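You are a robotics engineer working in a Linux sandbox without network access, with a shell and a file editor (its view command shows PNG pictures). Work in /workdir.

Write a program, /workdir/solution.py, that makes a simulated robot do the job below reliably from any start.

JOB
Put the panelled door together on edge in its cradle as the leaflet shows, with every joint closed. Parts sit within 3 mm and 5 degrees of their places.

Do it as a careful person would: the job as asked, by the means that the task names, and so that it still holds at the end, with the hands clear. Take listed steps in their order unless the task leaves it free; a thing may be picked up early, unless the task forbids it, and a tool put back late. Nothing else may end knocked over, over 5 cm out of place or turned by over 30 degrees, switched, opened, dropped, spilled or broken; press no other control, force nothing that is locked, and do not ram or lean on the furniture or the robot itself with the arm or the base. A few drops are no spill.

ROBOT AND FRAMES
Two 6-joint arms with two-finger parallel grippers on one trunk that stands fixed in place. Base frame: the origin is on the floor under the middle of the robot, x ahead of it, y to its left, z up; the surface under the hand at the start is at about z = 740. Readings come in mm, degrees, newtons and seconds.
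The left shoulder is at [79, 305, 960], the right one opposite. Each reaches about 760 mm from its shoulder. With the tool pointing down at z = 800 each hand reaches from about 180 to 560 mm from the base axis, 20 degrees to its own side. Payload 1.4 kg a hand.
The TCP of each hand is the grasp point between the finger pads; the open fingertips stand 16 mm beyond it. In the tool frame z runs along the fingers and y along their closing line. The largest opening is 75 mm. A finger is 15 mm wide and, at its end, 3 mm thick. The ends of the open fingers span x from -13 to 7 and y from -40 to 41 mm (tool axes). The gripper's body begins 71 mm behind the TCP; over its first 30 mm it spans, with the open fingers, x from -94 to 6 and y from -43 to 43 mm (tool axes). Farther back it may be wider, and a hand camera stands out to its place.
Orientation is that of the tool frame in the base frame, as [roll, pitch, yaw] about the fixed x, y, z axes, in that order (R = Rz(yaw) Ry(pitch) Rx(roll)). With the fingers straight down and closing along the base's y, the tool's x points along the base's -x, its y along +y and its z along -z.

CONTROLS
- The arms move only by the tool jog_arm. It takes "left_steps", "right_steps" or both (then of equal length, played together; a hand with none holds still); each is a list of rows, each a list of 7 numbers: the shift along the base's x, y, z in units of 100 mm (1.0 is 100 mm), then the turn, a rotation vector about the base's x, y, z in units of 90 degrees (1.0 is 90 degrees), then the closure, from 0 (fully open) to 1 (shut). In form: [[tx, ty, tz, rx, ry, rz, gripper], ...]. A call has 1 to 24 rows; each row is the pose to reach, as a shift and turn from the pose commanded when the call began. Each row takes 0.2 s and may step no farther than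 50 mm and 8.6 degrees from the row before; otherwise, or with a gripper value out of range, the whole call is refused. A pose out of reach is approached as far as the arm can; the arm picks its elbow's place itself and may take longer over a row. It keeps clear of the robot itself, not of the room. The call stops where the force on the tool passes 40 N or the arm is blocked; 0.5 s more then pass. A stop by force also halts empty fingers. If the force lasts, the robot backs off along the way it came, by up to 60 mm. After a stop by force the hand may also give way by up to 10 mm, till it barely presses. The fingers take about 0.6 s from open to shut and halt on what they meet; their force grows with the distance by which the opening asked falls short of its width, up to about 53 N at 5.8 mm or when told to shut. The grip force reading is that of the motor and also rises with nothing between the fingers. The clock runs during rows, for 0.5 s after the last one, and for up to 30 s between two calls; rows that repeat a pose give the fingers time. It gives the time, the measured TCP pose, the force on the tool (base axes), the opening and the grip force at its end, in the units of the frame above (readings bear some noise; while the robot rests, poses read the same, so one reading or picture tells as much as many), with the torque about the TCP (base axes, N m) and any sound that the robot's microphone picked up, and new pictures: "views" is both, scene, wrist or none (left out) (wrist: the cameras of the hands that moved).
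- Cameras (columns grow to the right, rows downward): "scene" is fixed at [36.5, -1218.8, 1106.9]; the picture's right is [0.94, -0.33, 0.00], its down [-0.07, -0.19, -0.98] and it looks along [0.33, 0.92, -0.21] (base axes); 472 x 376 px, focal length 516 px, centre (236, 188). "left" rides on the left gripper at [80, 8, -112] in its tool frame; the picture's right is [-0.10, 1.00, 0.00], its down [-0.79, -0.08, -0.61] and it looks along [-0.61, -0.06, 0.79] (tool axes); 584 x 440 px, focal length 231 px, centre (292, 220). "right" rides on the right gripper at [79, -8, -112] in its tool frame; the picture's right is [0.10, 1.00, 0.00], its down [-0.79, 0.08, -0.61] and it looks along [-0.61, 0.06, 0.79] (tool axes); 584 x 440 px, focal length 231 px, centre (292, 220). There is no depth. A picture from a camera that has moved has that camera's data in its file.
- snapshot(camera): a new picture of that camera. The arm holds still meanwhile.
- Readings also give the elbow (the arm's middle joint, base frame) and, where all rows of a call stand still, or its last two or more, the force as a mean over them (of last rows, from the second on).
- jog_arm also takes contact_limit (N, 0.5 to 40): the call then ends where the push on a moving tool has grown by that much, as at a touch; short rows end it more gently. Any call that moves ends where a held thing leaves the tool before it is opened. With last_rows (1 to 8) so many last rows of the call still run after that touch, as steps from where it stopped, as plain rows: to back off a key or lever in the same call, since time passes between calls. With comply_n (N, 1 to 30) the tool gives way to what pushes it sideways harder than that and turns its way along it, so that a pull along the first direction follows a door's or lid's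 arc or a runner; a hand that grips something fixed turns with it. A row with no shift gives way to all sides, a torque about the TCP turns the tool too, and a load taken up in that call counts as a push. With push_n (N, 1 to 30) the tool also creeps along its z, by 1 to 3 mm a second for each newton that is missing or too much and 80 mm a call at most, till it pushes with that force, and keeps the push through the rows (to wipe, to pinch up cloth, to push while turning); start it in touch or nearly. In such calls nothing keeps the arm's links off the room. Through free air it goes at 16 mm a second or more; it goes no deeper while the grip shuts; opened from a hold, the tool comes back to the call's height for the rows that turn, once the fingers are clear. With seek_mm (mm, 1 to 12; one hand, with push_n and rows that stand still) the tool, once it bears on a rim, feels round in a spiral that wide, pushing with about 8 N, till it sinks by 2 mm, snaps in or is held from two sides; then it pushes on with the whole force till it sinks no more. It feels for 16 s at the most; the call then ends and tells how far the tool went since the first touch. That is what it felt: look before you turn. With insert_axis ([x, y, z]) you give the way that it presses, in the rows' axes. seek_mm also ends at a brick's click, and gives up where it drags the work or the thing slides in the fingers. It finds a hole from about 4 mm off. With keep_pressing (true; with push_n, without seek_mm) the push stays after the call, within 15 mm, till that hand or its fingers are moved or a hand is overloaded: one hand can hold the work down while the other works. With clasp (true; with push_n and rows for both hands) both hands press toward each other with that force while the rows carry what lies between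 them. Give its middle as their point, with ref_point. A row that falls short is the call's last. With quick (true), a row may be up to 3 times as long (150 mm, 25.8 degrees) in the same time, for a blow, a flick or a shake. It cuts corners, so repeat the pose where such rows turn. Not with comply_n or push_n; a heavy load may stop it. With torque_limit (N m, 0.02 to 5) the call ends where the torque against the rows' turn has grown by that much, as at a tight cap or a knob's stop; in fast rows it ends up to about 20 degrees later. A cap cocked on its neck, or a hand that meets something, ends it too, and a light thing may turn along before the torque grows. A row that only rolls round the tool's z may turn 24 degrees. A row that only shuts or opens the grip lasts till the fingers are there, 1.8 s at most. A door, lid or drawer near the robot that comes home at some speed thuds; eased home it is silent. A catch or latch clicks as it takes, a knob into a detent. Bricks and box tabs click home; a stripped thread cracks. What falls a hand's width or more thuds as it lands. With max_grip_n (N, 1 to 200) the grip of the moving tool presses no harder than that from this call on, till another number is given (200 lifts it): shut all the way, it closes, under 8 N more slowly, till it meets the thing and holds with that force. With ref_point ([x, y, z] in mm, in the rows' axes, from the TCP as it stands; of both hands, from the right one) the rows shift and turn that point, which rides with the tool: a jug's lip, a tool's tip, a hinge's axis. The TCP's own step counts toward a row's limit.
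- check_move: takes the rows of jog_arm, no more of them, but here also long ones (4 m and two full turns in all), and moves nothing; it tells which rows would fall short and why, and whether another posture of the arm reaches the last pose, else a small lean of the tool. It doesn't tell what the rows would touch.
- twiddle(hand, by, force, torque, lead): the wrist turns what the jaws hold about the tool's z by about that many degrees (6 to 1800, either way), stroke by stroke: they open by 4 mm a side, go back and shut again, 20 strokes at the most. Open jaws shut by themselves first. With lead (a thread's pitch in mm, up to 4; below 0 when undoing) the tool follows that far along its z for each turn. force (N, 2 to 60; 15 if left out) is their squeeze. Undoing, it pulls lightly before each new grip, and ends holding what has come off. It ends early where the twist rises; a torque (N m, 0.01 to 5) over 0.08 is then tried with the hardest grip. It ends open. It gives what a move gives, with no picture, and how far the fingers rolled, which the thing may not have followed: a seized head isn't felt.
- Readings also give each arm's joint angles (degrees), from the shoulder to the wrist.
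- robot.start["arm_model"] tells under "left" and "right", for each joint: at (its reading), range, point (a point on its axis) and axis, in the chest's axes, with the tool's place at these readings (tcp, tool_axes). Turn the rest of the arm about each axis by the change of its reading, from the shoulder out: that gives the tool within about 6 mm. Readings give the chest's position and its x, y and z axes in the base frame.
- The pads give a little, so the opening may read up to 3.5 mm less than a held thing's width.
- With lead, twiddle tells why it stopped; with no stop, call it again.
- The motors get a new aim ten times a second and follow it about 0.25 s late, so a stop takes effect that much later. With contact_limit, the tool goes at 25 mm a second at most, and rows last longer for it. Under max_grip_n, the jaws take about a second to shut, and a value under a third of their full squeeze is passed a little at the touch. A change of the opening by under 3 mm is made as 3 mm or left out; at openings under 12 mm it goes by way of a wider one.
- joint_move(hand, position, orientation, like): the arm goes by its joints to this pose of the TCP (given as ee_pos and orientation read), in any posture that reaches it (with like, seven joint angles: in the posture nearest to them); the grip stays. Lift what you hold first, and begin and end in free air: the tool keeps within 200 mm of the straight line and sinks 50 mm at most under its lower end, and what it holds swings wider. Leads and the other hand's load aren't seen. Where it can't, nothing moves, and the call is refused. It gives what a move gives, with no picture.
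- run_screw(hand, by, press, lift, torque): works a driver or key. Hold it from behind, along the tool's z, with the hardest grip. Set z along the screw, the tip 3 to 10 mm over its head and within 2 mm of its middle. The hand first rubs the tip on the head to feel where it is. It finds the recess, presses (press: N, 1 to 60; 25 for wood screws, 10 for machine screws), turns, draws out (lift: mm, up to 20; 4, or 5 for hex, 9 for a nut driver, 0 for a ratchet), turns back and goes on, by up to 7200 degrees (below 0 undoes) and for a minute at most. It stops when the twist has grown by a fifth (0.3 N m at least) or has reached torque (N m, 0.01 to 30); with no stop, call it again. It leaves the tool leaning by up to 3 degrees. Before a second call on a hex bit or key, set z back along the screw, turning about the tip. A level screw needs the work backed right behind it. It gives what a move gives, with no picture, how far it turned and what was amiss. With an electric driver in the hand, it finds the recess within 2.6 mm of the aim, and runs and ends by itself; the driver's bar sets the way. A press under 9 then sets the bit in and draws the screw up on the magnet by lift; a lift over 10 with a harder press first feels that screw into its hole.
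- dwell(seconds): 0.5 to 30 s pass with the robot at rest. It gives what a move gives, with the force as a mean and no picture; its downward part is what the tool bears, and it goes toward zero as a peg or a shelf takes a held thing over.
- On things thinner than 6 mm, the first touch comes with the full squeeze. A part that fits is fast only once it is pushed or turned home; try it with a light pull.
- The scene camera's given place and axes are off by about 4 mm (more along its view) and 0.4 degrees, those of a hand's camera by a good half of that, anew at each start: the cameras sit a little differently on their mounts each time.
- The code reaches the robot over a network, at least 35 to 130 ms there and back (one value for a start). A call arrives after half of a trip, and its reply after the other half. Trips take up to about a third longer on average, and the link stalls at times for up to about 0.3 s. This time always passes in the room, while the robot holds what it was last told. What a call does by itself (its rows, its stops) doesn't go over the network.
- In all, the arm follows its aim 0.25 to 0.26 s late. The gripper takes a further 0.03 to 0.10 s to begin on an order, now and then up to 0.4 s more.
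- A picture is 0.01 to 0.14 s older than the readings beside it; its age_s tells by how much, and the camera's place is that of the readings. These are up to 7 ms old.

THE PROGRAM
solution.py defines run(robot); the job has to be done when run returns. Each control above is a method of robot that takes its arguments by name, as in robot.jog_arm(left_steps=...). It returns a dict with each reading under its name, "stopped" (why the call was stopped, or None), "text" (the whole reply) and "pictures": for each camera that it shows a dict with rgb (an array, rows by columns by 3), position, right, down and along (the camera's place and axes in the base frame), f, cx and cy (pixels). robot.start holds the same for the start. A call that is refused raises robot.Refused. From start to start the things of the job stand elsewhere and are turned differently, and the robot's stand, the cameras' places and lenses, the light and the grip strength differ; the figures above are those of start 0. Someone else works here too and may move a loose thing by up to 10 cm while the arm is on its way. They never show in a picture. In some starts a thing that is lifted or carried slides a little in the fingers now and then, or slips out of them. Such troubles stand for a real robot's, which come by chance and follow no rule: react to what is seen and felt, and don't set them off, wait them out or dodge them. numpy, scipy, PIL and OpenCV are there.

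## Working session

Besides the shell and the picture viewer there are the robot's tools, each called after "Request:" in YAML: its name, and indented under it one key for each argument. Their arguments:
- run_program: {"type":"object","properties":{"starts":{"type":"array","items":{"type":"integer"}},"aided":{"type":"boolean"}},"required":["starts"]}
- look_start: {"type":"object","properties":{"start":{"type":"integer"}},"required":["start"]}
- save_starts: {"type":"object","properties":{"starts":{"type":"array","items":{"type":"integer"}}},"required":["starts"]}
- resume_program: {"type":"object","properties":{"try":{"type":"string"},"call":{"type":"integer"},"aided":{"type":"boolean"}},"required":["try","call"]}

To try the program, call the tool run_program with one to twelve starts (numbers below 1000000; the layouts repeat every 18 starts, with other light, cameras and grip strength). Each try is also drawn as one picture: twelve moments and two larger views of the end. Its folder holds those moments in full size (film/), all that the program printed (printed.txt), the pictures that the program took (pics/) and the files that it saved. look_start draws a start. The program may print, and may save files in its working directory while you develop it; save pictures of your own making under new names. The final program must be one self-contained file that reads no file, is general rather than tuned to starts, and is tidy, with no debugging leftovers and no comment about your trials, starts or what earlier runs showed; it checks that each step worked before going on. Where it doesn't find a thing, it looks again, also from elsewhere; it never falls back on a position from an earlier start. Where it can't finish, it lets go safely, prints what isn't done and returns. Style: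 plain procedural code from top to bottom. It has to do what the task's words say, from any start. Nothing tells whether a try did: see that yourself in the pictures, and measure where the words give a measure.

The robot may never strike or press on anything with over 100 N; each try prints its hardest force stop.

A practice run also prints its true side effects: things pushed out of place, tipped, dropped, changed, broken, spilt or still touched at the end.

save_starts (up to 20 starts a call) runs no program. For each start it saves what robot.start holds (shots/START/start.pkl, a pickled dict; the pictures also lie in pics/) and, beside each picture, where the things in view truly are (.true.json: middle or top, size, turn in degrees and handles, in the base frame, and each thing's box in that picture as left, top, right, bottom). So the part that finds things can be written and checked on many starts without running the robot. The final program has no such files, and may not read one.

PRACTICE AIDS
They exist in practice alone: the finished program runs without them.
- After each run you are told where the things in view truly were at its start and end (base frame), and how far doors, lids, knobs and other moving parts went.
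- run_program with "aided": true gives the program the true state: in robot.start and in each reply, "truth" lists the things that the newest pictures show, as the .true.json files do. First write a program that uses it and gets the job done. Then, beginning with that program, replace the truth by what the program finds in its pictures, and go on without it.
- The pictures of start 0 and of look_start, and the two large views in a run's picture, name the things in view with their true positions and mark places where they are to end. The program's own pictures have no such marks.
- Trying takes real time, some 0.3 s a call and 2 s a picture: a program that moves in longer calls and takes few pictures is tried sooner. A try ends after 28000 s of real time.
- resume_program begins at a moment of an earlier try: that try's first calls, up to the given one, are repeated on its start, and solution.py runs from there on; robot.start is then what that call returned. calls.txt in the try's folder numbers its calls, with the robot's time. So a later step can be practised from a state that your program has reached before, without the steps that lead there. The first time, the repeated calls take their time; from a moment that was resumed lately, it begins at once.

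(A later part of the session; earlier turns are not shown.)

```bash
cd /workdir; cat src/a_kin.py src/b_see.py
```

```text
"""Puts the panelled door together in its cradle.

The hand cameras are fitted to box models of the parts. A Kalman filter turns these fits into the poses of the parts
and the errors of both arms. Grasps and paths are planned on that estimate, and the joints are mated by touch.
Lengths are in mm, angles in degrees, forces in N. A part's x is its thickness, its y runs along the door, its z up.
"""
from functools import cache
from itertools import islice
from types import SimpleNamespace

import cv2
import numpy as np
from scipy.sparse.csgraph import dijkstra
from scipy.spatial.transform import Rotation as Rot

HANDS = ("left", "right")
OTHER = {"left": "right", "right": "left"}
SIDE = {"left": 1.0, "right": -1.0}
Q_LOW = np.array([-148.0, -88.0, 18.0, -88.0, 2.0, -118.0])
Q_HIGH = np.array([173.0, 118.0, 175.0, 88.0, 178.0, 118.0])
EX, EY, EZ = np.eye(3)


# ---------------------------------------------------------------- poses and arm kinematics

def pose(R=None, p=(0.0, 0.0, 0.0)):
    R = np.eye(3) if R is None else R
    T = np.zeros(np.broadcast_shapes(R.shape[:-2], np.shape(p)[:-1]) + (4, 4))
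    T[..., :3, :3], T[..., :3, 3], T[..., 3, 3] = R, p, 1.0
    return T


def rot(vector):
    return cv2.Rodrigues(np.radians(np.asarray(vector, float)))[0]


def twist(e):
    return pose(rot(e[3:]), e[:3])


def turn_of(T):
    return Rot.from_matrix(T[..., :3, :3]).as_rotvec(degrees=True)


def inv(T):
    R = np.swapaxes(T[..., :3, :3], -1, -2)
    return pose(R, -(R @ T[..., :3, 3:])[..., 0])


def apply(T, points):
    points = np.asarray(points, float)
    if points.ndim == 1:
        return T[..., :3, :3] @ points + T[..., :3, 3]
    return points @ np.swapaxes(T[..., :3, :3], -1, -2) + T[..., None, :3, 3]


def shifted(T, d):
    return pose(T[..., :3, :3], T[..., :3, 3] + d)


def turned(T, vector, point):
    """The pose T turned about a point of the base frame."""
    R = rot(vector)
    return pose(R, point - R @ point) @ T


def between(A, B, s):
    return pose(rot(s * turn_of(B @ inv(A))) @ A[:3, :3], (1 - s) * A[:3, 3] + s * B[:3, 3])


def adjoint(T):
    """Maps a small motion in the frame T to the same motion about the base frame's origin."""
    R = T[:3, :3]
    return np.block([[R, np.radians(np.cross(T[:3, 3], R.T)).T], [np.zeros((3, 3)), R]])


def chain(hand, q):
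    """Points and axes of the six joints, and the tool's pose, for one posture or many."""
    s = SIDE[hand]
    q1, q2, q3, q4, q5, q6 = np.moveaxis(np.radians(q)[..., None], -2, 0)
    phi, psi, theta, swing, roll = -s * q1, q2 + q3 - np.pi / 2, q2 + q3 + q4 - np.pi / 2, s * (q5 - np.pi / 2), -s * q6
    out, n = np.cos(phi) * EX + np.sin(phi) * EY, np.cos(phi) * EY - np.sin(phi) * EX
    base = (60.0, 300.0 * s, 960.0) + 0 * out
    shoulder = base + 20 * out
    elbow = shoulder + 264 * (np.sin(q2) * out + np.cos(q2) * EZ)
    fore = elbow + (245 * np.cos(psi) + 60 * np.sin(psi)) * out + (60 * np.cos(psi) - 245 * np.sin(psi)) * EZ
    u, v = np.cos(theta) * out - np.sin(theta) * EZ, np.sin(theta) * out + np.cos(theta) * EZ
    wrist = fore + 74 * u
    z, y0 = np.cos(swing) * u + np.sin(swing) * n, np.cos(swing) * n - np.sin(swing) * u
    x, y = np.sin(roll) * y0 - np.cos(roll) * v, np.cos(roll) * y0 + np.sin(roll) * v
    return (np.stack([base, shoulder, elbow, fore, wrist, wrist], -2),
            np.stack([0 * n - s * EZ, n, n, n, s * v, -s * z], -2),
            pose(np.stack([x, y, z], -1), wrist + 166.3 * z + 44 * x))


def fk(hand, q):
    return chain(hand, q)[2]


def ik(hand, T):
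    """Joint angles for tool poses (one or many); NaN where the arm is too short."""
    s = SIDE[hand]
    x, z = T[..., :3, 0], T[..., :3, 2]
    w = T[..., :3, 3] - 166.3 * z - 44 * x - (60.0, 300.0 * s, 960.0)
    phi = np.arctan2(w[..., 1], w[..., 0])
    c, sn = np.cos(phi), np.sin(phi)
    zr, zn = c * z[..., 0] + sn * z[..., 1], c * z[..., 1] - sn * z[..., 0]
    xr, xn = c * x[..., 0] + sn * x[..., 1], c * x[..., 1] - sn * x[..., 0]
    theta = (np.arctan2(-z[..., 2], zr) + np.pi / 2) % (2 * np.pi) - np.pi / 2
    r = np.hypot(w[..., 0], w[..., 1]) - 20 - 74 * np.cos(theta)
    h = w[..., 2] + 74 * np.sin(theta)
    d, fore = np.hypot(r, h), np.hypot(245, 60)
    with np.errstate(invalid="ignore"):
        swing = np.arcsin(np.clip(zn, -1, 1))
        q2 = np.arctan2(r, h) - np.arccos((d * d + 264 ** 2 - fore ** 2) / (2 * 264 * d))
    psi = np.arctan2(264 * np.cos(q2) - h, r - 264 * np.sin(q2)) + np.arctan2(60, 245)
    xu = xr * np.cos(theta) - x[..., 2] * np.sin(theta)
    xv = xr * np.sin(theta) + x[..., 2] * np.cos(theta)
    roll = np.arctan2(np.cos(swing) * xn - np.sin(swing) * xu, -xv)
    return np.degrees(np.stack([-s * phi, q2, psi - q2 + np.pi / 2, theta - psi, np.pi / 2 + s * swing, -s * roll], -1))


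def leeway(q):
    """Degrees left to the nearest joint limit; negative for postures that the arm can't take."""
    return np.nan_to_num(np.minimum(q - Q_LOW, Q_HIGH - q), nan=-99.0).min(-1)


def jacobian(hand, q, point):
    """Shift of a point that rides on the tool, and the turn, per degree of each joint."""
    points, axes, _ = chain(hand, q)
    return np.vstack([np.radians(np.cross(axes, point - points)).T, axes.T])


def gravity(hand, q):
    """Torque (N m) that the arm's weight puts on each joint."""
    points, axes, T = chain(hand, q)
    middles = [(points[..., k, :] + points[..., min(k + 1, 5), :]) / 2 for k in range(1, 5)] + [apply(T, (-35, 0, -90))]
    torque = 0.0
    for k, (mass, middle) in enumerate(zip((1.47, 0.98, 0.47, 0.4, 0.8), middles)):
        lever = middle[..., None, :] - points
        torque += 0.00981 * mass * (lever[..., 0] * axes[..., 1] - lever[..., 1] * axes[..., 0]) * (np.arange(6) < k + 2)
    return torque


def read_pose(reading, hand):
    R = Rot.from_euler("xyz", reading[hand + "_orientation"], degrees=True).as_matrix()
    return pose(R, reading[hand + "_ee_pos"])


def tool(p, yaw=0.0, tilt=0.0, roll=0.0):
    """Tool pose: fingers down, tilted forward, headed by yaw and rolled about the fingers."""
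    return pose(rot(yaw * EZ) @ rot((180 - tilt) * EY) @ rot(roll * EZ), p)


# ---------------------------------------------------------------- edges of box models in a picture

GAMMA = 2.2


def blocks(boxes, stuff="robot"):
    """A body made of boxes (x0, x1, y0, y1, z0, z1)."""
    boxes = np.array(boxes, float).reshape(-1, 3, 2)
    return {"low": boxes.min(-1), "high": boxes.max(-1), "stuff": stuff}


def solid(boxes, stuff, rims=(), blunt=np.inf):
    """A body with points along its edges and along further rims, none farther than blunt from z = 0."""
    model = blocks(boxes, stuff)
    lines = [(np.array(a, float), np.array(b, float), False) for a, b in rims]
    for low, high in zip(model["low"], model["high"]):
        for k in range(3):
            for a, b in ((low, low), (low, high), (high, low), (high, high)):
                corner = np.where(np.arange(3) == (k + 1) % 3, a, b)
                lines.append((np.where(np.arange(3) == k, low, corner), np.where(np.arange(3) == k, high, corner), True))
    found = []
    for start, end, boxed in lines:
        length = np.linalg.norm(end - start)
        t = (end - start) / length
        s = np.arange(0.5, length, 1.0)
        P = start + s[:, None] * t
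        keep = np.abs(P[:, 2]) < blunt
        if boxed:
            u, v = np.roll(t, 1) * 0.02, np.roll(t, 2) * 0.02
            Q = P[:, None, None] + np.array([u + v, u - v, v - u, -u - v])[:, None]
            keep &= np.all((Q > model["low"]) & (Q < model["high"]), -1).any(-1).sum(-1) % 2 == 1
        found.append((P[keep], np.tile(t, (keep.sum(), 1)), np.minimum(s, length - s)[keep]))
    model["points"], model["tangents"], model["room"] = (np.concatenate(a) for a in zip(*found))
    return model


def gripper_mask(hand, opening, shape):
    """Where a hand's camera sees its own gripper."""
    s = np.clip(opening / 75.0, 0, 1)
    outlines = [([(291, 187), (292, 210), (290, 335), (245, 335), (221, 299), (228, 279), (279, 213)],
                 [(230, 192), (236, 210), (235, 335), (187, 350), (123, 305), (135, 287), (215, 215)]),
                ([(292, 187), (304, 212), (350, 270), (366, 316), (345, 360), (303, 300), (291, 200)],
                 [(357, 182), (377, 206), (452, 259), (488, 307), (440, 364), (367, 300), (353, 195)]),
                ([(188, 305), (360, 298), (360, 340), (180, 340)], [(300, 300), (480, 290), (440, 340), (300, 340)]),
                ([(187, 335), (428, 326), (438, 386), (383, 441), (224, 441), (186, 398), (173, 378)],) * 2]
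    mask = np.zeros(shape[:2], np.uint8)
    for shut, wide in outlines:
        cv2.fillPoly(mask, [np.round((1 - s) * np.array(shut) + s * np.array(wide)).astype(np.int32)], 1)
    mask = cv2.dilate(mask, cv2.getStructuringElement(cv2.MORPH_ELLIPSE, (19, 19)))
    return (mask if hand == "left" else mask[:, ::-1]) > 0


def camera_pose(picture):
    u, _, vt = np.linalg.svd(np.array([picture["right"], picture["down"], picture["along"]]).T)
    return pose(u @ vt, picture["position"])


def project(view, X):
    return view["f"] * X[..., :2] / np.maximum(X[..., 2:], 1.0) + view["centre"]


def cast(scene, rays):
    """Depth, index of the thing and face normal where rays from the camera first meet the scene."""
    depth, thing, normal = np.full(len(rays), np.inf), np.full(len(rays), -1), np.zeros((len(rays), 3))
    for k, (model, T) in enumerate(scene):
        origin = -T[:3, :3].T @ T[:3, 3]
        d = 1.0 / (rays @ T[:3, :3] + 1e-12)[:, None]
        a, b = (model["low"] - origin) * d, (model["high"] - origin) * d
        near = np.minimum(a, b)
        enter = near.max(-1)
        enter[(enter > np.maximum(a, b).min(-1)) | (enter < 0)] = np.inf
        box = enter.argmin(1)
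        first = enter[np.arange(len(rays)), box]
        hit = np.flatnonzero(first < depth)
        depth[hit], thing[hit] = first[hit], k
        normal[hit] = T[:3, :3].T[near[hit, box[hit]].argmax(-1)]
    return depth, thing, normal


def visible_edges(view, scene, wanted, spacing=5.0):
    """Points on the edges that should show. The scene lists (model, pose in the camera's frame)."""
    height, width = view["mask"].shape
    found = []
    for k in wanted:
        model, T = scene[k]
        X, t = apply(T, model["points"]), model["tangents"] @ T[:3, :3].T
        uv = project(view, X)
        step = project(view, X + t) - uv
        speed = np.linalg.norm(step, axis=1) + 1e-9
        i = np.flatnonzero((X[:, 2] > 15) & np.all((uv > 4) & (uv < (width - 5, height - 5)), 1)
                           & (model["room"] * speed > 1.5))
        i = i[~view["mask"][uv[i, 1].astype(int), uv[i, 0].astype(int)]]
        i = i[np.diff(np.floor(np.cumsum(speed[i]) / spacing), prepend=-1) > 0]
        found.append((np.full(len(i), k), i, X[i], uv[i], step[i] / speed[i, None]))
    thing, index, X, uv, along = (np.concatenate(a) for a in zip(*found))
    across = np.c_[-along[:, 1], along[:, 0]]
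    pixels = np.vstack([uv, uv - 1.2 * across, uv + 1.2 * across])
    depth, hit, normal = cast(scene, np.c_[(pixels - view["centre"]) / view["f"], np.ones(len(pixels))])
    depth, hit, normal = depth.reshape(3, -1), hit.reshape(3, -1), normal.reshape(3, -1, 3)
    stuff = np.array([m["stuff"] for m, _ in scene] + [""])[hit]
    alike = (stuff[1] == stuff[2]) & (np.abs((normal[1] * normal[2]).sum(1)) > 0.9)
    rim = np.abs(depth[1] - X[:, 2]) + np.abs(depth[2] - X[:, 2]) < 0.1 * X[:, 2]
    keep = (depth[0] > X[:, 2] - 0.7) & ((hit[1] == thing) | (hit[2] == thing)) & (~alike | rim)
    keep &= (stuff[1] != "robot") & (stuff[2] != "robot")
    outward = (hit[2] < 0).astype(float) - (hit[1] < 0)
    edges = {"thing": thing, "index": index, "X": X, "uv": uv, "across": across, "outward": outward}
    return {key: value[keep] for key, value in edges.items()}


def edge_profiles(view, edges, reach):
    """How much of an edge the picture shows at each half pixel across the expected edges."""
    s = np.arange(-reach - 0.5, reach + 0.51, 0.5)
    across = edges["across"]
    along = np.c_[across[:, 1], -across[:, 0]]
    grid = (edges["uv"][:, None] + s[:, None] * across[:, None]).astype(np.float32)
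    strips = [cv2.remap(view["light"], grid + np.float32(a * along[:, None]), None, cv2.INTER_CUBIC,
                        borderMode=cv2.BORDER_REPLICATE) for a in (-1.6, 0.0, 1.6)]
    light = sum(strips) / 3
    colour = 255 * np.maximum(light, 0) ** (1 / GAMMA)
    gradient = np.linalg.norm(light[:, 2:] - light[:, :-2], axis=-1)
    contrast = np.linalg.norm(colour[:, 4:] - colour[:, :-4], axis=-1) / (1.2 + colour[:, 2:-2].mean(-1) / 55)
    redness = (colour[..., 0] - colour[..., 1]) / (colour.sum(-1) + 40)
    redness = np.pad(redness, ((0, 0), (3, 3)), "edge")
    drop = (redness[:, :-8] - redness[:, 8:]) * edges["outward"][:, None]
    trust = np.where(edges["outward"][:, None] != 0, np.clip(0.6 + 14 * drop, 0.05, 1.2), 0.8)
    hidden = cv2.remap(view["mask"].astype(np.uint8), grid[:, 1:-1].copy(), None, cv2.INTER_NEAREST,
                       borderMode=cv2.BORDER_CONSTANT, borderValue=1) > 0
    left, middle, right = gradient[:, :-2], gradient[:, 1:-1], gradient[:, 2:]
    peak = (middle > left) & (middle >= right) & (contrast > 3) & ~hidden[:, 1:-1]
    peak &= middle > 0.3 * cv2.dilate(gradient, np.ones((1, 9), np.uint8))[:, 1:-1]
    place = s[2:-2] + 0.25 * (left - right) / np.minimum(left - 2 * middle + right, -1e-9) * peak
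    strength = peak * trust[:, 1:-1] * contrast ** 2 / (contrast ** 2 + 100)
    return place, strength


def nearest_edges(place, strength, blur):
    """For each expected offset, the offset of the likeliest edge and how well it fits."""
    rows = np.arange(len(place))[:, None]
    top = np.argsort(-strength, 1)[:, :8]
    at, weight = place[rows, top], strength[rows, top]
    s = (np.arange(place.shape[1]) - (place.shape[1] - 1) / 2) * 0.5
    fit = weight[:, None] / (1 + ((at[:, None] - s[:, None]) / blur) ** 2) ** 2
    best = fit.argmax(-1)
    return at[rows, best], fit.max(-1)


def edge_jacobian(view, edges):
    """Pixels across each edge per mm of shift and per degree of turn about the camera, in its axes."""
    X, n = edges["X"], edges["across"]
    g = np.c_[n, -(n * X[:, :2]).sum(1) / X[:, 2]] * (view["f"] / X[:, 2:])
    return np.c_[g, np.radians(np.cross(X, g))]


def align(view, edges, J, known, tries, reach):
    """The best change of unit-variance parameters, now at known, for edges that move by J per unit of them."""
    place, strength = edge_profiles(view, edges, reach)
    rows = np.arange(len(J))
    spread = np.percentile(np.linalg.norm(J, axis=1), 80)
    E = np.random.default_rng(0).normal(size=(tries, J.shape[1])) * min(1.1, reach / 2.5 / spread)
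    E[0] = 0
    for blur in [b for b in (6.0, 3.0) if b < reach / 2] + [1.6, 0.9]:
        at, fit = nearest_edges(place, strength, blur)
        for _ in range(4):
            cell = np.round(2 * E @ J.T + (place.shape[1] - 1) / 2).astype(int)
            inside = (cell >= 0) & (cell < place.shape[1])
            cell = np.clip(cell, 0, place.shape[1] - 1)
            target, quality = at[rows, cell], fit[rows, cell] * inside
            weight = quality / (0.7 * blur) ** 2
            score = quality.sum(1) - 0.5 * ((E + known) ** 2).sum(1)
            H = (J.T * weight[:, None]) @ J + np.eye(J.shape[1])
            E = np.linalg.solve(H, ((weight * target) @ J - known)[..., None])[..., 0]
        order = np.argsort(-score)
        result = E[order[0]], H[order[0]], quality[order[0]]
        E = E[order[:max(1, len(E) // 2)]]
    return result


def sample(view, image, X):
    """An image's values at points of the camera's frame, and whether the camera sees there."""
    uv = project(view, X).astype(np.float32).reshape(-1, X.shape[-2], 2)
    values = cv2.remap(image, uv, None, cv2.INTER_LINEAR)
    hidden = cv2.remap(view["mask"].astype(np.uint8), uv, None, cv2.INTER_NEAREST, borderValue=1)
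    return values.reshape(X.shape[:-1] + image.shape[2:]), (hidden.reshape(X.shape[:-1]) == 0) & (X[..., 2] > 10)
```

```bash
cd /workdir; cat src/c_world.py
```

```text
# ---------------------------------------------------------------- the things, and what is known of them and the arms

TABLE = 740.0
BOTH = (1, -1)
STILE_RIMS = np.array([((x * half, s * y0, 18), (x * half, s * y1, 18)) for x in BOTH for s in BOTH
                       for half, y0, y1 in ((4.2, 0, 8.5), (3.3, 8.5, 112), (4.2, 112, 132))]
                      + [((-4.2, s * 132, 18), (4.2, s * 132, 18)) for s in BOTH])
MODELS = {
    "cradle": solid([(-40, 40, -170, 170, 0, 12)] + [(-26, 26, s * 140.5, s * 156, 12, 34) for s in BOTH]
                    + [(x * 10.5, x * 26, s * 96, s * 140.5, 12, 34) for x in BOTH for s in BOTH], "beech"),
    "bottom stile": solid([(-10, 10, -140, 140, -18, 18)], "ash", STILE_RIMS),
    "top stile": solid([(-10, 10, -140, 140, -18, 18)], "ash", -STILE_RIMS),
    "rail": solid([(-10, 10, -18, 18, -69, 69)] + [(-4, 4, -10, 10, s * 69, s * 87) for s in BOTH], "ash",
                  [((x * 3.3, -18, -69), (x * 3.3, -18, 69)) for x in BOTH], 85),
    "muntin": solid([(-10, 10, -16, 16, -69, 69)] + [(-4, 4, -8.5, 8.5, s * 69, s * 87) for s in BOTH], "ash",
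                    [((x * 3.3, s * 16, -69), (x * 3.3, s * 16, 69)) for x in BOTH for s in BOTH], 85),
    "panel": solid([(-3, 3, -50, 50, -75, 75), (-5.5, 5.5, -36, 36, -58, 58)], "walnut"),
    "holder": solid([(-48, 48, -65, 65, 0, 25)], "beech"),
    "leaflet": solid([(0, 1, -210, 210, 0, 305)], "paper"),
}
KINDS = {name: name.removeprefix("first ").removeprefix("second ") for name in (
    "cradle", "bottom stile", "top stile", "first rail", "second rail", "muntin", "holder", "first panel",
    "second panel", "leaflet")}
STILES = ("bottom stile", "top stile")
RAILS = ("first rail", "second rail")
STICKS = RAILS + ("muntin",)
PANELS = ("first panel", "second panel")

# Each arm's errors: joint offsets, backlash, scatter from move to move, bending per N m, its foot, its camera.
OFFSET, PLAY, WOBBLE, BENDING, FOOT, MOUNT = (slice(6 * k, 6 * k + 6) for k in range(6))
ARM_MEAN = np.r_[np.zeros(6), -0.15, -0.04, 0, 0, -0.1, -0.1, np.zeros(6), 0, 0.02, 0, 0.3, 0.2, 0, np.zeros(12)]
ARM_SIGMA = np.r_[[1.8] * 6, [0.08] * 6, 0.05, 0.05, 0.06, 0.08, 0.08, 0.08, 0, 0.05, 0.05, 0.25, 0.25, 0,
                  3, 3, 3, 1.0, 1.0, 0, 2, 2, 3, 0.25, 0.25, 0.25]
ARM_AT = {"left": np.arange(36), "right": np.arange(36, 72)}
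THING_AT = {name: np.arange(6) + 72 + 6 * k for k, name in enumerate(KINDS)}
STATES = 72 + 6 * len(KINDS)
STIFFNESS = np.radians([80.0, 80.0, 80.0, 10.0, 10.0, 10.0])
FRICTION = np.array([0.35, 1.0, 0.95, 0.8, 0.7, 0.75])


def new_state(robot):
    S = SimpleNamespace(robot=robot, things={}, arms={}, missing=set(KINDS), in_holder=set(PANELS), done=[], looks=0,
                        x=np.zeros(STATES), P=np.zeros((STATES, STATES)))
    for hand in HANDS:
        at = ARM_AT[hand]
        S.x[at], S.P[at, at] = ARM_MEAN, ARM_SIGMA ** 2
        q, picture = ik(hand, read_pose(robot.start, hand)), robot.start["pictures"][hand]
        lens = {"f": picture["f"], "centre": np.array([picture["cx"], picture["cy"]]) - 0.5, "shape": np.shape(picture["rgb"])}
        S.arms[hand] = SimpleNamespace(q=q, aim=q, side=np.zeros(6), sag=np.zeros(6), friction=FRICTION.copy(),
                                       closure=0.0, width=robot.start[hand + "_width"], holds=None,
                                       mount=inv(fk(hand, q)) @ camera_pose(picture), lens=lens)
    return S


def take_readings(S, reply):
    for hand, arm in S.arms.items():
        q = ik(hand, read_pose(reply, hand))
        if np.abs(q - arm.q).max() > 0.25:
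            at = ARM_AT[hand][WOBBLE]
            S.x[at] = S.P[at] = S.P[:, at] = 0
            S.P[at, at] = ARM_SIGMA[WOBBLE] ** 2
        arm.q, arm.width = q, reply[hand + "_width"]


def foot_pose(S, hand):
    foot = pose(None, (60.0, 300.0 * SIDE[hand], 900.0))
    return foot @ twist(S.x[ARM_AT[hand]][FOOT]) @ inv(foot), foot


def bent(S, hand, q):
    """True joint angles for these readings."""
    errors = S.x[ARM_AT[hand]]
    return q + errors[OFFSET] + errors[BENDING] * gravity(hand, q)


def solve(S, hand, T):
    """The joint readings at which the tool truly has these poses."""
    true = ik(hand, inv(foot_pose(S, hand)[0]) @ T)
    return 2 * true - bent(S, hand, true)


def strain(S, hand):
    """Torque (N m) with which each joint presses on the work."""
    arm = S.arms[hand]
    beyond = arm.aim - arm.q - arm.sag
    return STIFFNESS * (beyond - np.clip(beyond, -1.3 * FRICTION, 1.3 * FRICTION))


def hand_state(S, hand):
    """The tool's true pose, and how it moves with each error."""
    arm, at = S.arms[hand], ARM_AT[hand]
    errors = S.x[at]
    load = gravity(hand, arm.q) - strain(S, hand)
    q = arm.q + errors[OFFSET] + errors[PLAY] * arm.side + errors[WOBBLE] + errors[BENDING] * load
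    base, foot = foot_pose(S, hand)
    J = adjoint(base) @ jacobian(hand, q, np.zeros(3))
    rows = np.zeros((6, STATES))
    rows[:, at[:30]] = np.hstack([J, J * arm.side, J, J * load, adjoint(foot)])
    return base @ fk(hand, q), rows


def thing_state(S, name):
    thing = S.things[name]
    T, rows = hand_state(S, thing.hand) if thing.hand else (pose(), np.zeros((6, STATES)))
    T = T @ thing.T @ twist(S.x[THING_AT[name]])
    rows[:, THING_AT[name]] = adjoint(T)
    return T, rows


def camera_state(S, view):
    T, rows = hand_state(S, view["hand"])
    at = ARM_AT[view["hand"]][MOUNT]
    T = T @ S.arms[view["hand"]].mount @ twist(S.x[at])
    rows[:, at] = adjoint(T)
    return T, rows


def hand_pose(S, hand):
    return hand_state(S, hand)[0]


def where(S, name):
    return thing_state(S, name)[0]


def loosen(S, name, sigma, frame=None):
    """Allows for an unknown shift and turn of a thing, in the given frame or in base axes about its middle."""
    T = where(S, name)
    A = adjoint(inv(T) @ (pose(None, T[:3, 3]) if frame is None else frame)) * sigma
    S.P[np.ix_(THING_AT[name], THING_AT[name])] += A @ A.T


def define(S, name, T, sigma, rows=0.0, hand=None, frame=None):
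    """Gives a thing a pose whose error follows the rows, and is otherwise as large as sigma."""
    carrier, carried = hand_state(S, hand) if hand else (pose(), np.zeros((6, STATES)))
    F = np.eye(STATES)
    F[THING_AT[name]] = adjoint(inv(T)) @ (rows - carried)
    S.P, S.x[THING_AT[name]] = F @ S.P @ F.T, 0
    S.things[name] = SimpleNamespace(T=inv(carrier) @ T, hand=hand)
    loosen(S, name, sigma, frame)


def gripper_body(width):
    steps = ((-13, 6, 9, 16), (-19, 9, 1, 9), (-27, 12, -8, 1), (-38, 15, -18, -8), (-52, 18, -29, -18),
             (-72, 22, -42, -29), (-94, 28, -71, -42))
    boxes = [(x, 7, s * width / 2, s * (width / 2 + y), z0, z1) for x, y, z0, z1 in steps for s in BOTH]
    return blocks(boxes + [(-94, 8, -48, 48, -101, -61), (-79, -9, -36, 36, -200, -101), (-9, 105, -24, 24, -141, -106)])


def arm_bodies(S, hand, q=None):
    """An arm as boxes: gripper, wrist, forearm and upper arm."""
    points, axes, T = chain(hand, bent(S, hand, S.arms[hand].q if q is None else q))
    base = foot_pose(S, hand)[0]
    bodies = [(gripper_body(S.arms[hand].width), base @ T)]
    for k in (3, 2, 1):
        along = points[k + 1] - points[k]
        length = np.linalg.norm(along)
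        R = np.array([along / length, axes[1], np.cross(along / length, axes[1])]).T
        bodies.append((blocks([(-35, length + 35, -45, 45, -40, 40)]), base @ pose(R, points[k])))
    return bodies


def scene_from(S, view, C):
    """The known things, then the other arm, in the frame of the camera at C."""
    bodies = [(MODELS[KINDS[name]], where(S, name)) for name in S.things] + arm_bodies(S, OTHER[view["hand"]])
    return [(model, inv(C) @ T) for model, T in bodies]


def fit(S, view, names, limit=40):
    """Fits the named things to a picture. Gives the new x and P, and each thing's count and quality of edges."""
    start, order = S.x, list(S.things)
    values, vectors = np.linalg.eigh(S.P)
    root, e = vectors * np.sqrt(np.maximum(values, 0)), np.zeros(STATES)
    result = start, S.P, {}
    for step in range(5):
        C, camera_rows = camera_state(S, view)
        edges = visible_edges(view, scene_from(S, view, C), [order.index(name) for name in names], 5.0 if step else 7.0)
        if len(edges["uv"]) < 10:
            break
        pixels, A = edge_jacobian(view, edges) @ adjoint(inv(C)), np.zeros((len(edges["uv"]), STATES))
        for name in names:
            own = edges["thing"] == order.index(name)
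            A[own] = pixels[own] @ ((thing_state(S, name)[1] - camera_rows) @ root)
        values, vectors = np.linalg.eigh(A.T @ A)
        V = vectors[:, -max(1, (values > 0.02).sum()):]
        reach = int(np.clip(3 * np.percentile(np.linalg.norm(A, axis=1), 80), 4, (limit, 8, 4, 4, 4)[step]))
        change, H, quality = align(view, edges, A @ V, e @ V, 1 if reach == 4 else reach ** 2 // 6, reach)
        e = V @ (e @ V + change)
        S.x = start + root @ e
        gain = root @ V
        seen = {name: quality[edges["thing"] == order.index(name)] for name in names}
        result = (S.x, S.P - gain @ (np.eye(len(H)) - np.linalg.inv(H)) @ gain.T,
                  {name: (len(q), q.mean()) for name, q in seen.items() if len(q)})
        if step and np.abs(A @ V @ change).max() < 0.7:
            break
    S.x = start
    return result
```

```bash
cd /workdir; cat src/d_move.py src/f_grasp.py
```

```text
# ---------------------------------------------------------------- keeping clear of things, and moving

FIXTURES = blocks([(100, 1100, -1100, 1100, 600, TABLE), (-150, 155, -460, 460, 600, 865), (-70, 70, -70, 70, 865, 1700)]
                  + [(5, 115, s * 245, s * 355, 865, 1090) for s in BOTH])
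JOINT_WEIGHT = np.array([1.0, 1.0, 0.8, 0.6, 0.5, 0.3])


class Trouble(Exception):
    """A step that didn't work out."""


class NoWay(Trouble):
    """A place that a hand can't get to."""


@cache
def hand_balls(width):
    """Balls (x, y, z, radius) that make up a gripper with this opening."""
    balls = [(x, y, -76, 15) for x in (-80, -55, -30, -6) for y in (-30, 0, 30)]
    balls += [(-44, 0, -105, 42), (-44, 0, -135, 36), (-44, 0, -166, 48), (88, 0, -123, 24), (50, 0, -123, 10)]
    for z in np.linspace(14, -68, 8):
        far = np.interp(z, (-58, 14), (-91, -11))
        for x in np.linspace(far, 5, int((5 - far) / 15) + 2):
            balls += [(x, s * (width / 2 + y), z, 2) for s in BOTH for y in (2, np.interp(z, (-58, 14), (25, 3)))]
    return np.array(balls, float)


def part_balls(name, T):
    model = MODELS[KINDS[name]]
    sizes = np.ceil((model["high"][0] - model["low"][0]) / 14).astype(int) + 1
    grid = np.meshgrid(*map(np.linspace, model["low"][0], model["high"][0], np.where(sizes > 3, sizes, 2)))
    tips = np.vstack([model["low"], model["high"]])
    points = apply(T, np.vstack([np.stack(grid, -1).reshape(-1, 3), tips]))
    return np.c_[points, np.zeros(len(points))]


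def as_boxes(bodies):
    frames = np.concatenate([inv(T @ pose(None, (m["low"] + m["high"]) / 2)) for m, T in bodies])
    return frames.astype(np.float32), np.concatenate([(m["high"] - m["low"]) / 2 for m, _ in bodies]).astype(np.float32)


def obstacles(S, hand=None, skip=None, extra=()):
    """Boxes to keep clear of: the room, the things, and for a given hand the other arm."""
    names = [name for name in S.things if name != skip and S.things[name].hand in (None, OTHER.get(hand))]
    bodies = [(FIXTURES, pose())] + [(MODELS[KINDS[name]], where(S, name)) for name in names]
    return as_boxes(bodies + list(extra) + (arm_bodies(S, OTHER[hand]) if hand else []))


def box_distances(boxes, points):
    frames, halves = boxes
    local = (points.astype(np.float32) @ frames[:, :3, :3].reshape(-1, 3).T).reshape(points.shape[:-1] + (-1, 3))
    out = np.abs(local + frames[:, :3, 3]) - halves
    x, y, z = np.moveaxis(np.maximum(out, 0), -1, 0)
    return np.sqrt(x * x + y * y + z * z) + np.minimum(np.maximum(np.maximum(out[..., 0], out[..., 1]), out[..., 2]), 0)


def gap(balls, T, boxes):
    return (box_distances(boxes, apply(T, balls[:, :3])).min(-1) - balls[:, 3]).min(-1)


def clearance(S, hand, Q, balls, boxes):
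    """How near the arm, with these balls on its tool, comes to the boxes in each posture."""
    points, _, T = chain(hand, bent(S, hand, np.atleast_2d(Q)))
    links = [points[:, 2] + s * (points[:, 3] - points[:, 2]) for s in (0, 0.25, 0.5, 0.75, 1)]
    centres = apply(foot_pose(S, hand)[0], np.concatenate([apply(T, balls[:, :3]), np.stack(links, 1)], 1))
    radii = np.r_[balls[:, 3], 55, 45, 45, 45, 52]
    near = box_distances(boxes, centres[:, np.r_[0:len(balls):7, -5:0]]).min((0, 1)) < 170
    near[0] = True
    return (box_distances((boxes[0][near], boxes[1][near]), centres).min(-1) - radii).min(-1)


def carried_balls(S, hand):
    arm = S.arms[hand]
    if arm.holds is None:
        return hand_balls(round(arm.width))
    return np.vstack([hand_balls(round(arm.width)), part_balls(arm.holds, inv(hand_pose(S, hand)) @ where(S, arm.holds))])


def steps_between(hand, a, b, shift, turn):
    """Postures on the joints' straight way from a to b, which move the tool by no more than shift and turn each."""
    T = fk(hand, np.linspace(a, b, 13))
    step = max(np.linalg.norm(np.diff(T[:, :3, 3], axis=0), axis=1).max() / shift,
               np.linalg.norm(turn_of(T[1:] @ inv(T[:-1])), axis=1).max() / turn)
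    return np.linspace(a, b, int(12 * step) + 2)[1:]


def route(S, hand, goal):
    """Postures that lead from the present one to the goal through free air."""
    start, balls, boxes = S.arms[hand].q, carried_balls(S, hand), obstacles(S, hand)
    ends = np.array([start, goal])
    room = clearance(S, hand, ends, balls, boxes)

    def free(a, b):
        Q = steps_between(hand, a, b, 16, 4)
        away = np.linalg.norm((Q[:, None] - ends) * JOINT_WEIGHT, axis=-1)
        return np.all(clearance(S, hand, Q, balls, boxes) > np.minimum(room - 2 + 1.2 * away, 24).min(1))

    if free(start, goal):
        return [goal]
    rng = np.random.default_rng(1)
    moves = [(-back, 0, up) for back in (0, 60, 120) for up in (0, 40, 90, 150, 220)][1:]
    lifted = [solve(S, hand, shifted(T, np.array(moves))) for T in fk(hand, bent(S, hand, ends))]
    spread = start + rng.random((240, 1)) * (goal - start) + rng.normal(size=(240, 6)) * 22 * rng.random((240, 1)) ** 0.5
    nodes = np.vstack(lifted + [spread])
    nodes = nodes[leeway(nodes) > 3]
    nodes = np.vstack([ends, nodes[np.concatenate([clearance(S, hand, Q, balls, boxes) for Q in np.array_split(nodes, 8)]) > 28]])
    cost = np.linalg.norm((nodes[:, None] - nodes) * JOINT_WEIGHT, axis=-1) ** 1.1 + 8
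    checked = set()
    for _ in range(250):
        length, after = dijkstra(cost, indices=1, return_predecessors=True)
        if length[0] > 1e5:
            break
        path = [0]
        while path[-1] != 1:
            path.append(after[path[-1]])
        blocked = next(((a, b) for a, b in zip(path, path[1:])
                        if (a, b) not in checked and not (free(nodes[a], nodes[b]) and not checked.add((a, b)))), None)
        if blocked is None:
            return nodes[path[1:]]
        cost[blocked] = cost[blocked[::-1]] = 1e6
    raise NoWay(f"there is no free way for the {hand} hand")


def send(S, hand, aims, **options):
    """Plays joint aims as rows of tool poses. Tells why the hand stopped, if it did."""
    arm = S.arms[hand]
    aims = np.clip(aims, Q_LOW + 0.3, Q_HIGH - 0.3)
    Q = np.vstack([steps_between(hand, a, b, 45, 7.8) for a, b in zip([arm.aim, *aims], aims)])
    for some in np.array_split(Q, (len(Q) + 23) // 24):
        A, T = fk(hand, arm.aim), fk(hand, some)
        rows = np.c_[(T[:, :3, 3] - A[:3, 3]) / 100, turn_of(T @ inv(A)) / 90, np.full(len(T), arm.closure)]
        reply = S.robot.jog_arm(**{hand + "_steps": rows.tolist()}, **options)
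        arm.aim = some[-1]
        take_readings(S, reply)
        if reply["stopped"] or "out of reach" in reply["text"]:
            for each in [h for h in HANDS if h == hand or f"({h} hand)" in reply["text"]]:
                S.arms[each].aim = S.arms[each].q
            return reply["stopped"] or "is out of reach"
    return None


def lead(S, hand, Q):
    """Aims that carry the joints through these postures against their friction."""
    arm = S.arms[hand]
    last, aims = arm.q, []
    for q in Q:
        moves = np.abs(q - last) > 0.1
        arm.side, last = np.where(moves, np.sign(q - last), arm.side), np.where(moves, q, last)
        aims.append(q + arm.sag + arm.side * arm.friction)
    return np.array(aims)


def move(S, hand, Q):
    """Goes through postures in free air, and learns how far the joints stay behind."""
    arm = S.arms[hand]
    stopped = send(S, hand, lead(S, hand, [*Q, Q[-1], Q[-1]]))
    if stopped:
        raise Trouble(f"the {hand} hand {stopped}")
    behind = np.clip(Q[-1] - arm.q, -1.5, 1.5)
    arm.sag = np.clip(arm.sag + 0.6 * behind, -2.5, 2.5)
    arm.friction = np.clip(arm.friction + 0.12 * arm.side * behind, 0.7 * FRICTION, 1.4 * FRICTION)


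def travel(S, hand, goal):
    """Takes a free way to a posture."""
    if leeway(goal) < 0:
        raise NoWay(f"the {hand} hand can't reach there")
    Q = [S.arms[hand].q]
    for q in route(S, hand, goal):
        Q += [*steps_between(hand, Q[-1], q, 32, 6.5), q]
    move(S, hand, Q[1:])


def postures(S, hand, poses):
    """Readings for these true tool poses, exact near the present one."""
    Q = solve(S, hand, np.array([hand_pose(S, hand), *poses]))
    Q = Q[1:] + S.arms[hand].q - Q[0]
    if not leeway(Q).min() > -1.5:
        raise NoWay(f"the {hand} hand can't reach there")
    return Q


def line(A, B, step):
    """Poses on the straight way from A to B, about step mm apart."""
    length = np.linalg.norm(B[:3, 3] - A[:3, 3]) + 3 * np.linalg.norm(turn_of(B @ inv(A)))
    return [between(A, B, s) for s in np.linspace(0, 1, int(length / step) + 2)[1:]]


def glide(S, hand, T, step=8.0):
    move(S, hand, postures(S, hand, line(hand_pose(S, hand), T, step)))


def settle(S, hand, T, within=1.2, point=(0, 0, 0)):
    """Glides to a pose, and corrects till a point of the tool's frame is that near to its place."""
    for _ in range(5):
        now = hand_pose(S, hand)
        if np.linalg.norm(apply(now, point) - apply(T, point)) < within and np.linalg.norm(turn_of(now @ inv(T))) < 0.8:
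            break
        glide(S, hand, T)


def set_fingers(S, hand, opening):
    arm = S.arms[hand]
    arm.closure = float(np.clip(1 - opening / 75, 0, 1))
    return send(S, hand, [arm.aim] * 3)


# ---------------------------------------------------------------- choosing grasps

FLIPS = [pose(rot(180 * axis)) for axis in (0 * EZ, EZ, EY, EX)]
SAME_LOOK = {"bottom stile": FLIPS[:2], "top stile": FLIPS[:2], "rail": FLIPS[::2], "muntin": FLIPS, "panel": FLIPS}
GRIP_WIDTH = {"bottom stile": 20, "top stile": 20, "rail": 36, "muntin": 32, "panel": 11}
DEPTH = {"bottom stile": 22, "top stile": 18, "rail": 18, "muntin": 18, "panel": 144}
HANDOVER_COST = 3.0


def backed(T, distance):
    return T @ pose(None, (0, 0, -distance))


@cache
def grasp_list(kind):
    """Tool poses in a part's frame, and how little each is liked."""
    if kind == "panel":
        found = [(tool((0, y, z), yaw, tilt), abs(y) / 40 + (54 - z) / 30 + abs(tilt - 20) / 80)
                 for yaw in (90, -90) for tilt in range(-90, 101, 10) for y in range(-32, 33, 16) for z in (54, 38, 15)]
    elif kind in ("rail", "muntin"):
        found = [(pose(rot(yaw * EZ)) @ tool((7 - np.dot((11, 16), rot(tilt * EZ)[:2, 0]), 0, z), 0, tilt),
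                  abs(z + 15) / 30 + abs(tilt - 68) / 20)
                 for yaw in (0, 180) for tilt in range(45, 101, 5) for z in range(-45, 58, 14)]
    else:
        found = [(tool((0, y, z), yaw, tilt), abs(y) / 25 + abs(tilt) / 25 + z / 20)
                 for yaw in (90, -90) for tilt in range(-30, 81, 5) for y in range(-108, 109, 18) for z in (3, 10)]
    G, dislike = np.array([G for G, _ in found]), np.array([cost for _, cost in found])
    fits = gap(hand_balls(GRIP_WIDTH[kind] + 12), G, as_boxes([(MODELS[kind], pose())])) > 3
    return G[fits], dislike[fits]


def awkward(S, hand, T):
    """A cost for each run of tool poses that grows near the joints' limits; infinite beyond them."""
    room = leeway(solve(S, hand, T)).min(-1)
    return np.where(room > 2, np.maximum(18 - room, 0) ** 2 / 50, np.inf)


def pick_poses(T):
    return np.stack([T, backed(T, 22), backed(T, 45), shifted(T, 30 * EZ)], -3)


def takings(S, name, hand, T, boxes):
    """The cost of each grasp under each flip of a part at T, and a test of whether the hand has room for it."""
    kind = KINDS[name]
    G, dislike = grasp_list(kind)
    poses = pick_poses(T @ np.array(SAME_LOOK[kind])[:, None] @ G)

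    @cache
    def has_room(flip, k):
        Q = solve(S, hand, poses[flip, k, :3])
        return np.all(clearance(S, hand, Q, hand_balls(GRIP_WIDTH[kind] + 18), boxes) > (0.5, 3, 6))

    return awkward(S, hand, poses), has_room


def puttings(S, name, hand, goal):
    """The cost of each grasp at the goal, and how far over its seat each has to let go (None: no room at all)."""
    kind = KINDS[name]
    G, dislike = grasp_list(kind)
    boxes, balls = obstacles(S, skip=name), hand_balls(GRIP_WIDTH[kind] + 10)

    @cache
    def height(k):
        for up in ((0, 12, 24, 36, 48, 60, 72) if kind == "panel" else (0,)):
            Q = solve(S, hand, shifted(goal @ G[k], np.linspace(up, DEPTH[kind], 5)[:, None] * EZ))
            if leeway(Q).min() > 2 and clearance(S, hand, Q, balls, boxes).min() > 5:
                return up
        return None

    poses = np.stack([shifted(goal @ G, up * EZ) for up in (DEPTH[kind] / 3, DEPTH[kind] + 10)], 1)
    return dislike + awkward(S, hand, poses), height


def cheapest(cost, test, count):
    """Indices of the lowest costs that pass the test."""
    order = (np.unravel_index(k, cost.shape) for k in np.argsort(cost, None)[:min(500, np.isfinite(cost).sum())])
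    return list(islice((index for index in order if test(*index)), count))


def plan_direct(S, name, hand, goal):
    """The best grasp that takes a part straight to its goal."""
    kind = KINDS[name]
    G = grasp_list(kind)[0]
    take_cost, has_room = takings(S, name, hand, where(S, name), obstacles(S))
    put_cost, height = puttings(S, name, hand, goal)
    return [SimpleNamespace(cost=take_cost[flip, k] + put_cost[k] + height(k) / 25, taker=hand, putter=hand, goal=goal,
                            take=SAME_LOOK[kind][flip] @ G[k], flip=SAME_LOOK[kind][flip], put=G[k], height=height(k))
            for flip, k in cheapest(take_cost + put_cost, lambda flip, k: height(k) is not None and has_room(flip, k), 12)]


@cache
def meeting_places():
    points = np.random.default_rng(0).uniform((230, -120, 950), (470, 120, 1270), (5000, 3))
    return pose(Rot.random(len(points), random_state=0).as_matrix(), points)


def plan_handover(S, name, taker, goal, held=None):
    """The best grasps and place to pass a part from the hand that takes it to the other, which puts it in."""
    kind, putter, places = KINDS[name], OTHER[taker], meeting_places()
    G, dislike = grasp_list(kind)
    flips = SAME_LOOK[kind]
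    takes = [(0.0, held)]
    if held is None:
        take_cost, has_room = takings(S, name, taker, where(S, name), obstacles(S))
        takes = [(take_cost[flip, k] + dislike[k] / 4, flips[flip] @ G[k]) for flip, k in cheapest(take_cost, has_room, 120)]
        takes = takes[::len(takes) // 45 + 1]
    put_cost, height = puttings(S, name, putter, goal)
    puts = sorted((put_cost[k] + height(k) / 25, k) for k, in cheapest(put_cost, lambda k: height(k) is not None, 60))
    puts = [(cost, flip, k) for cost, k in puts[:100 // len(flips)] for flip in flips]
    if not takes or not puts:
        return []

    def strained(hand, T):
        room = np.minimum(leeway(ik(hand, places @ T)), leeway(ik(hand, places @ backed(T, 60))))
        return np.where(room > 9, np.maximum(32 - room, 0) ** 2 / 250, np.inf)

    second = np.array([flip @ G[k] for _, flip, k in puts])
    giving = np.array([cost + strained(taker, T) + (places[:, 2, 3] - 950) / 300 for cost, T in takes])
    getting = np.array([put[0] + strained(putter, T) for put, T in zip(puts, second)])
    balls, body = hand_balls(GRIP_WIDTH[kind] + 18), gripper_body(GRIP_WIDTH[kind] + 18)
    apart = np.array([gap(balls, second, as_boxes([(body, T)])) for _, T in takes])
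    place = np.array([(costs + getting).argmin(1) for costs in giving])
    cost = np.take_along_axis(giving, place, 1) + getting[np.arange(len(puts)), place]
    cost += np.where(apart > 6, np.maximum(22 - apart, 0) / 8, np.inf)
    boxes = obstacles(S, skip=name)

    def has_space(i, j):
        Q, R = (solve(S, hand, np.array([backed(places[place[i, j]] @ T, d) for d in (0, 30, 60)]))
                for hand, T in ((taker, takes[i][1]), (putter, second[j])))
        return (min(leeway(Q).min(), leeway(R).min()) > 5
                and clearance(S, taker, Q, np.vstack([balls, part_balls(name, inv(takes[i][1]))]), boxes).min() > 30
                and clearance(S, putter, R, balls, boxes).min() > 30
                and clearance(S, putter, R, balls, as_boxes(arm_bodies(S, taker, Q[0])[1:])).min() > 30
                and clearance(S, taker, Q, balls, as_boxes(arm_bodies(S, putter, R[0])[1:])).min() > 30)

    return [SimpleNamespace(cost=cost[i, j] + HANDOVER_COST, taker=taker, putter=putter, goal=goal, take=takes[i][1],
                            flip=puts[j][1], put=G[puts[j][2]], height=height(puts[j][2]), place=places[place[i, j]])
            for i, j in cheapest(cost, has_space, 1)]


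def plan_part(S, name, goal):
    plans = [plan for hand in HANDS for plan in plan_direct(S, name, hand, goal)]
    if min((plan.cost for plan in plans), default=np.inf) > HANDOVER_COST + 1:
        plans += [plan for hand in HANDS for plan in plan_handover(S, name, hand, goal)]
    return min(plans, key=lambda plan: plan.cost, default=None)
```

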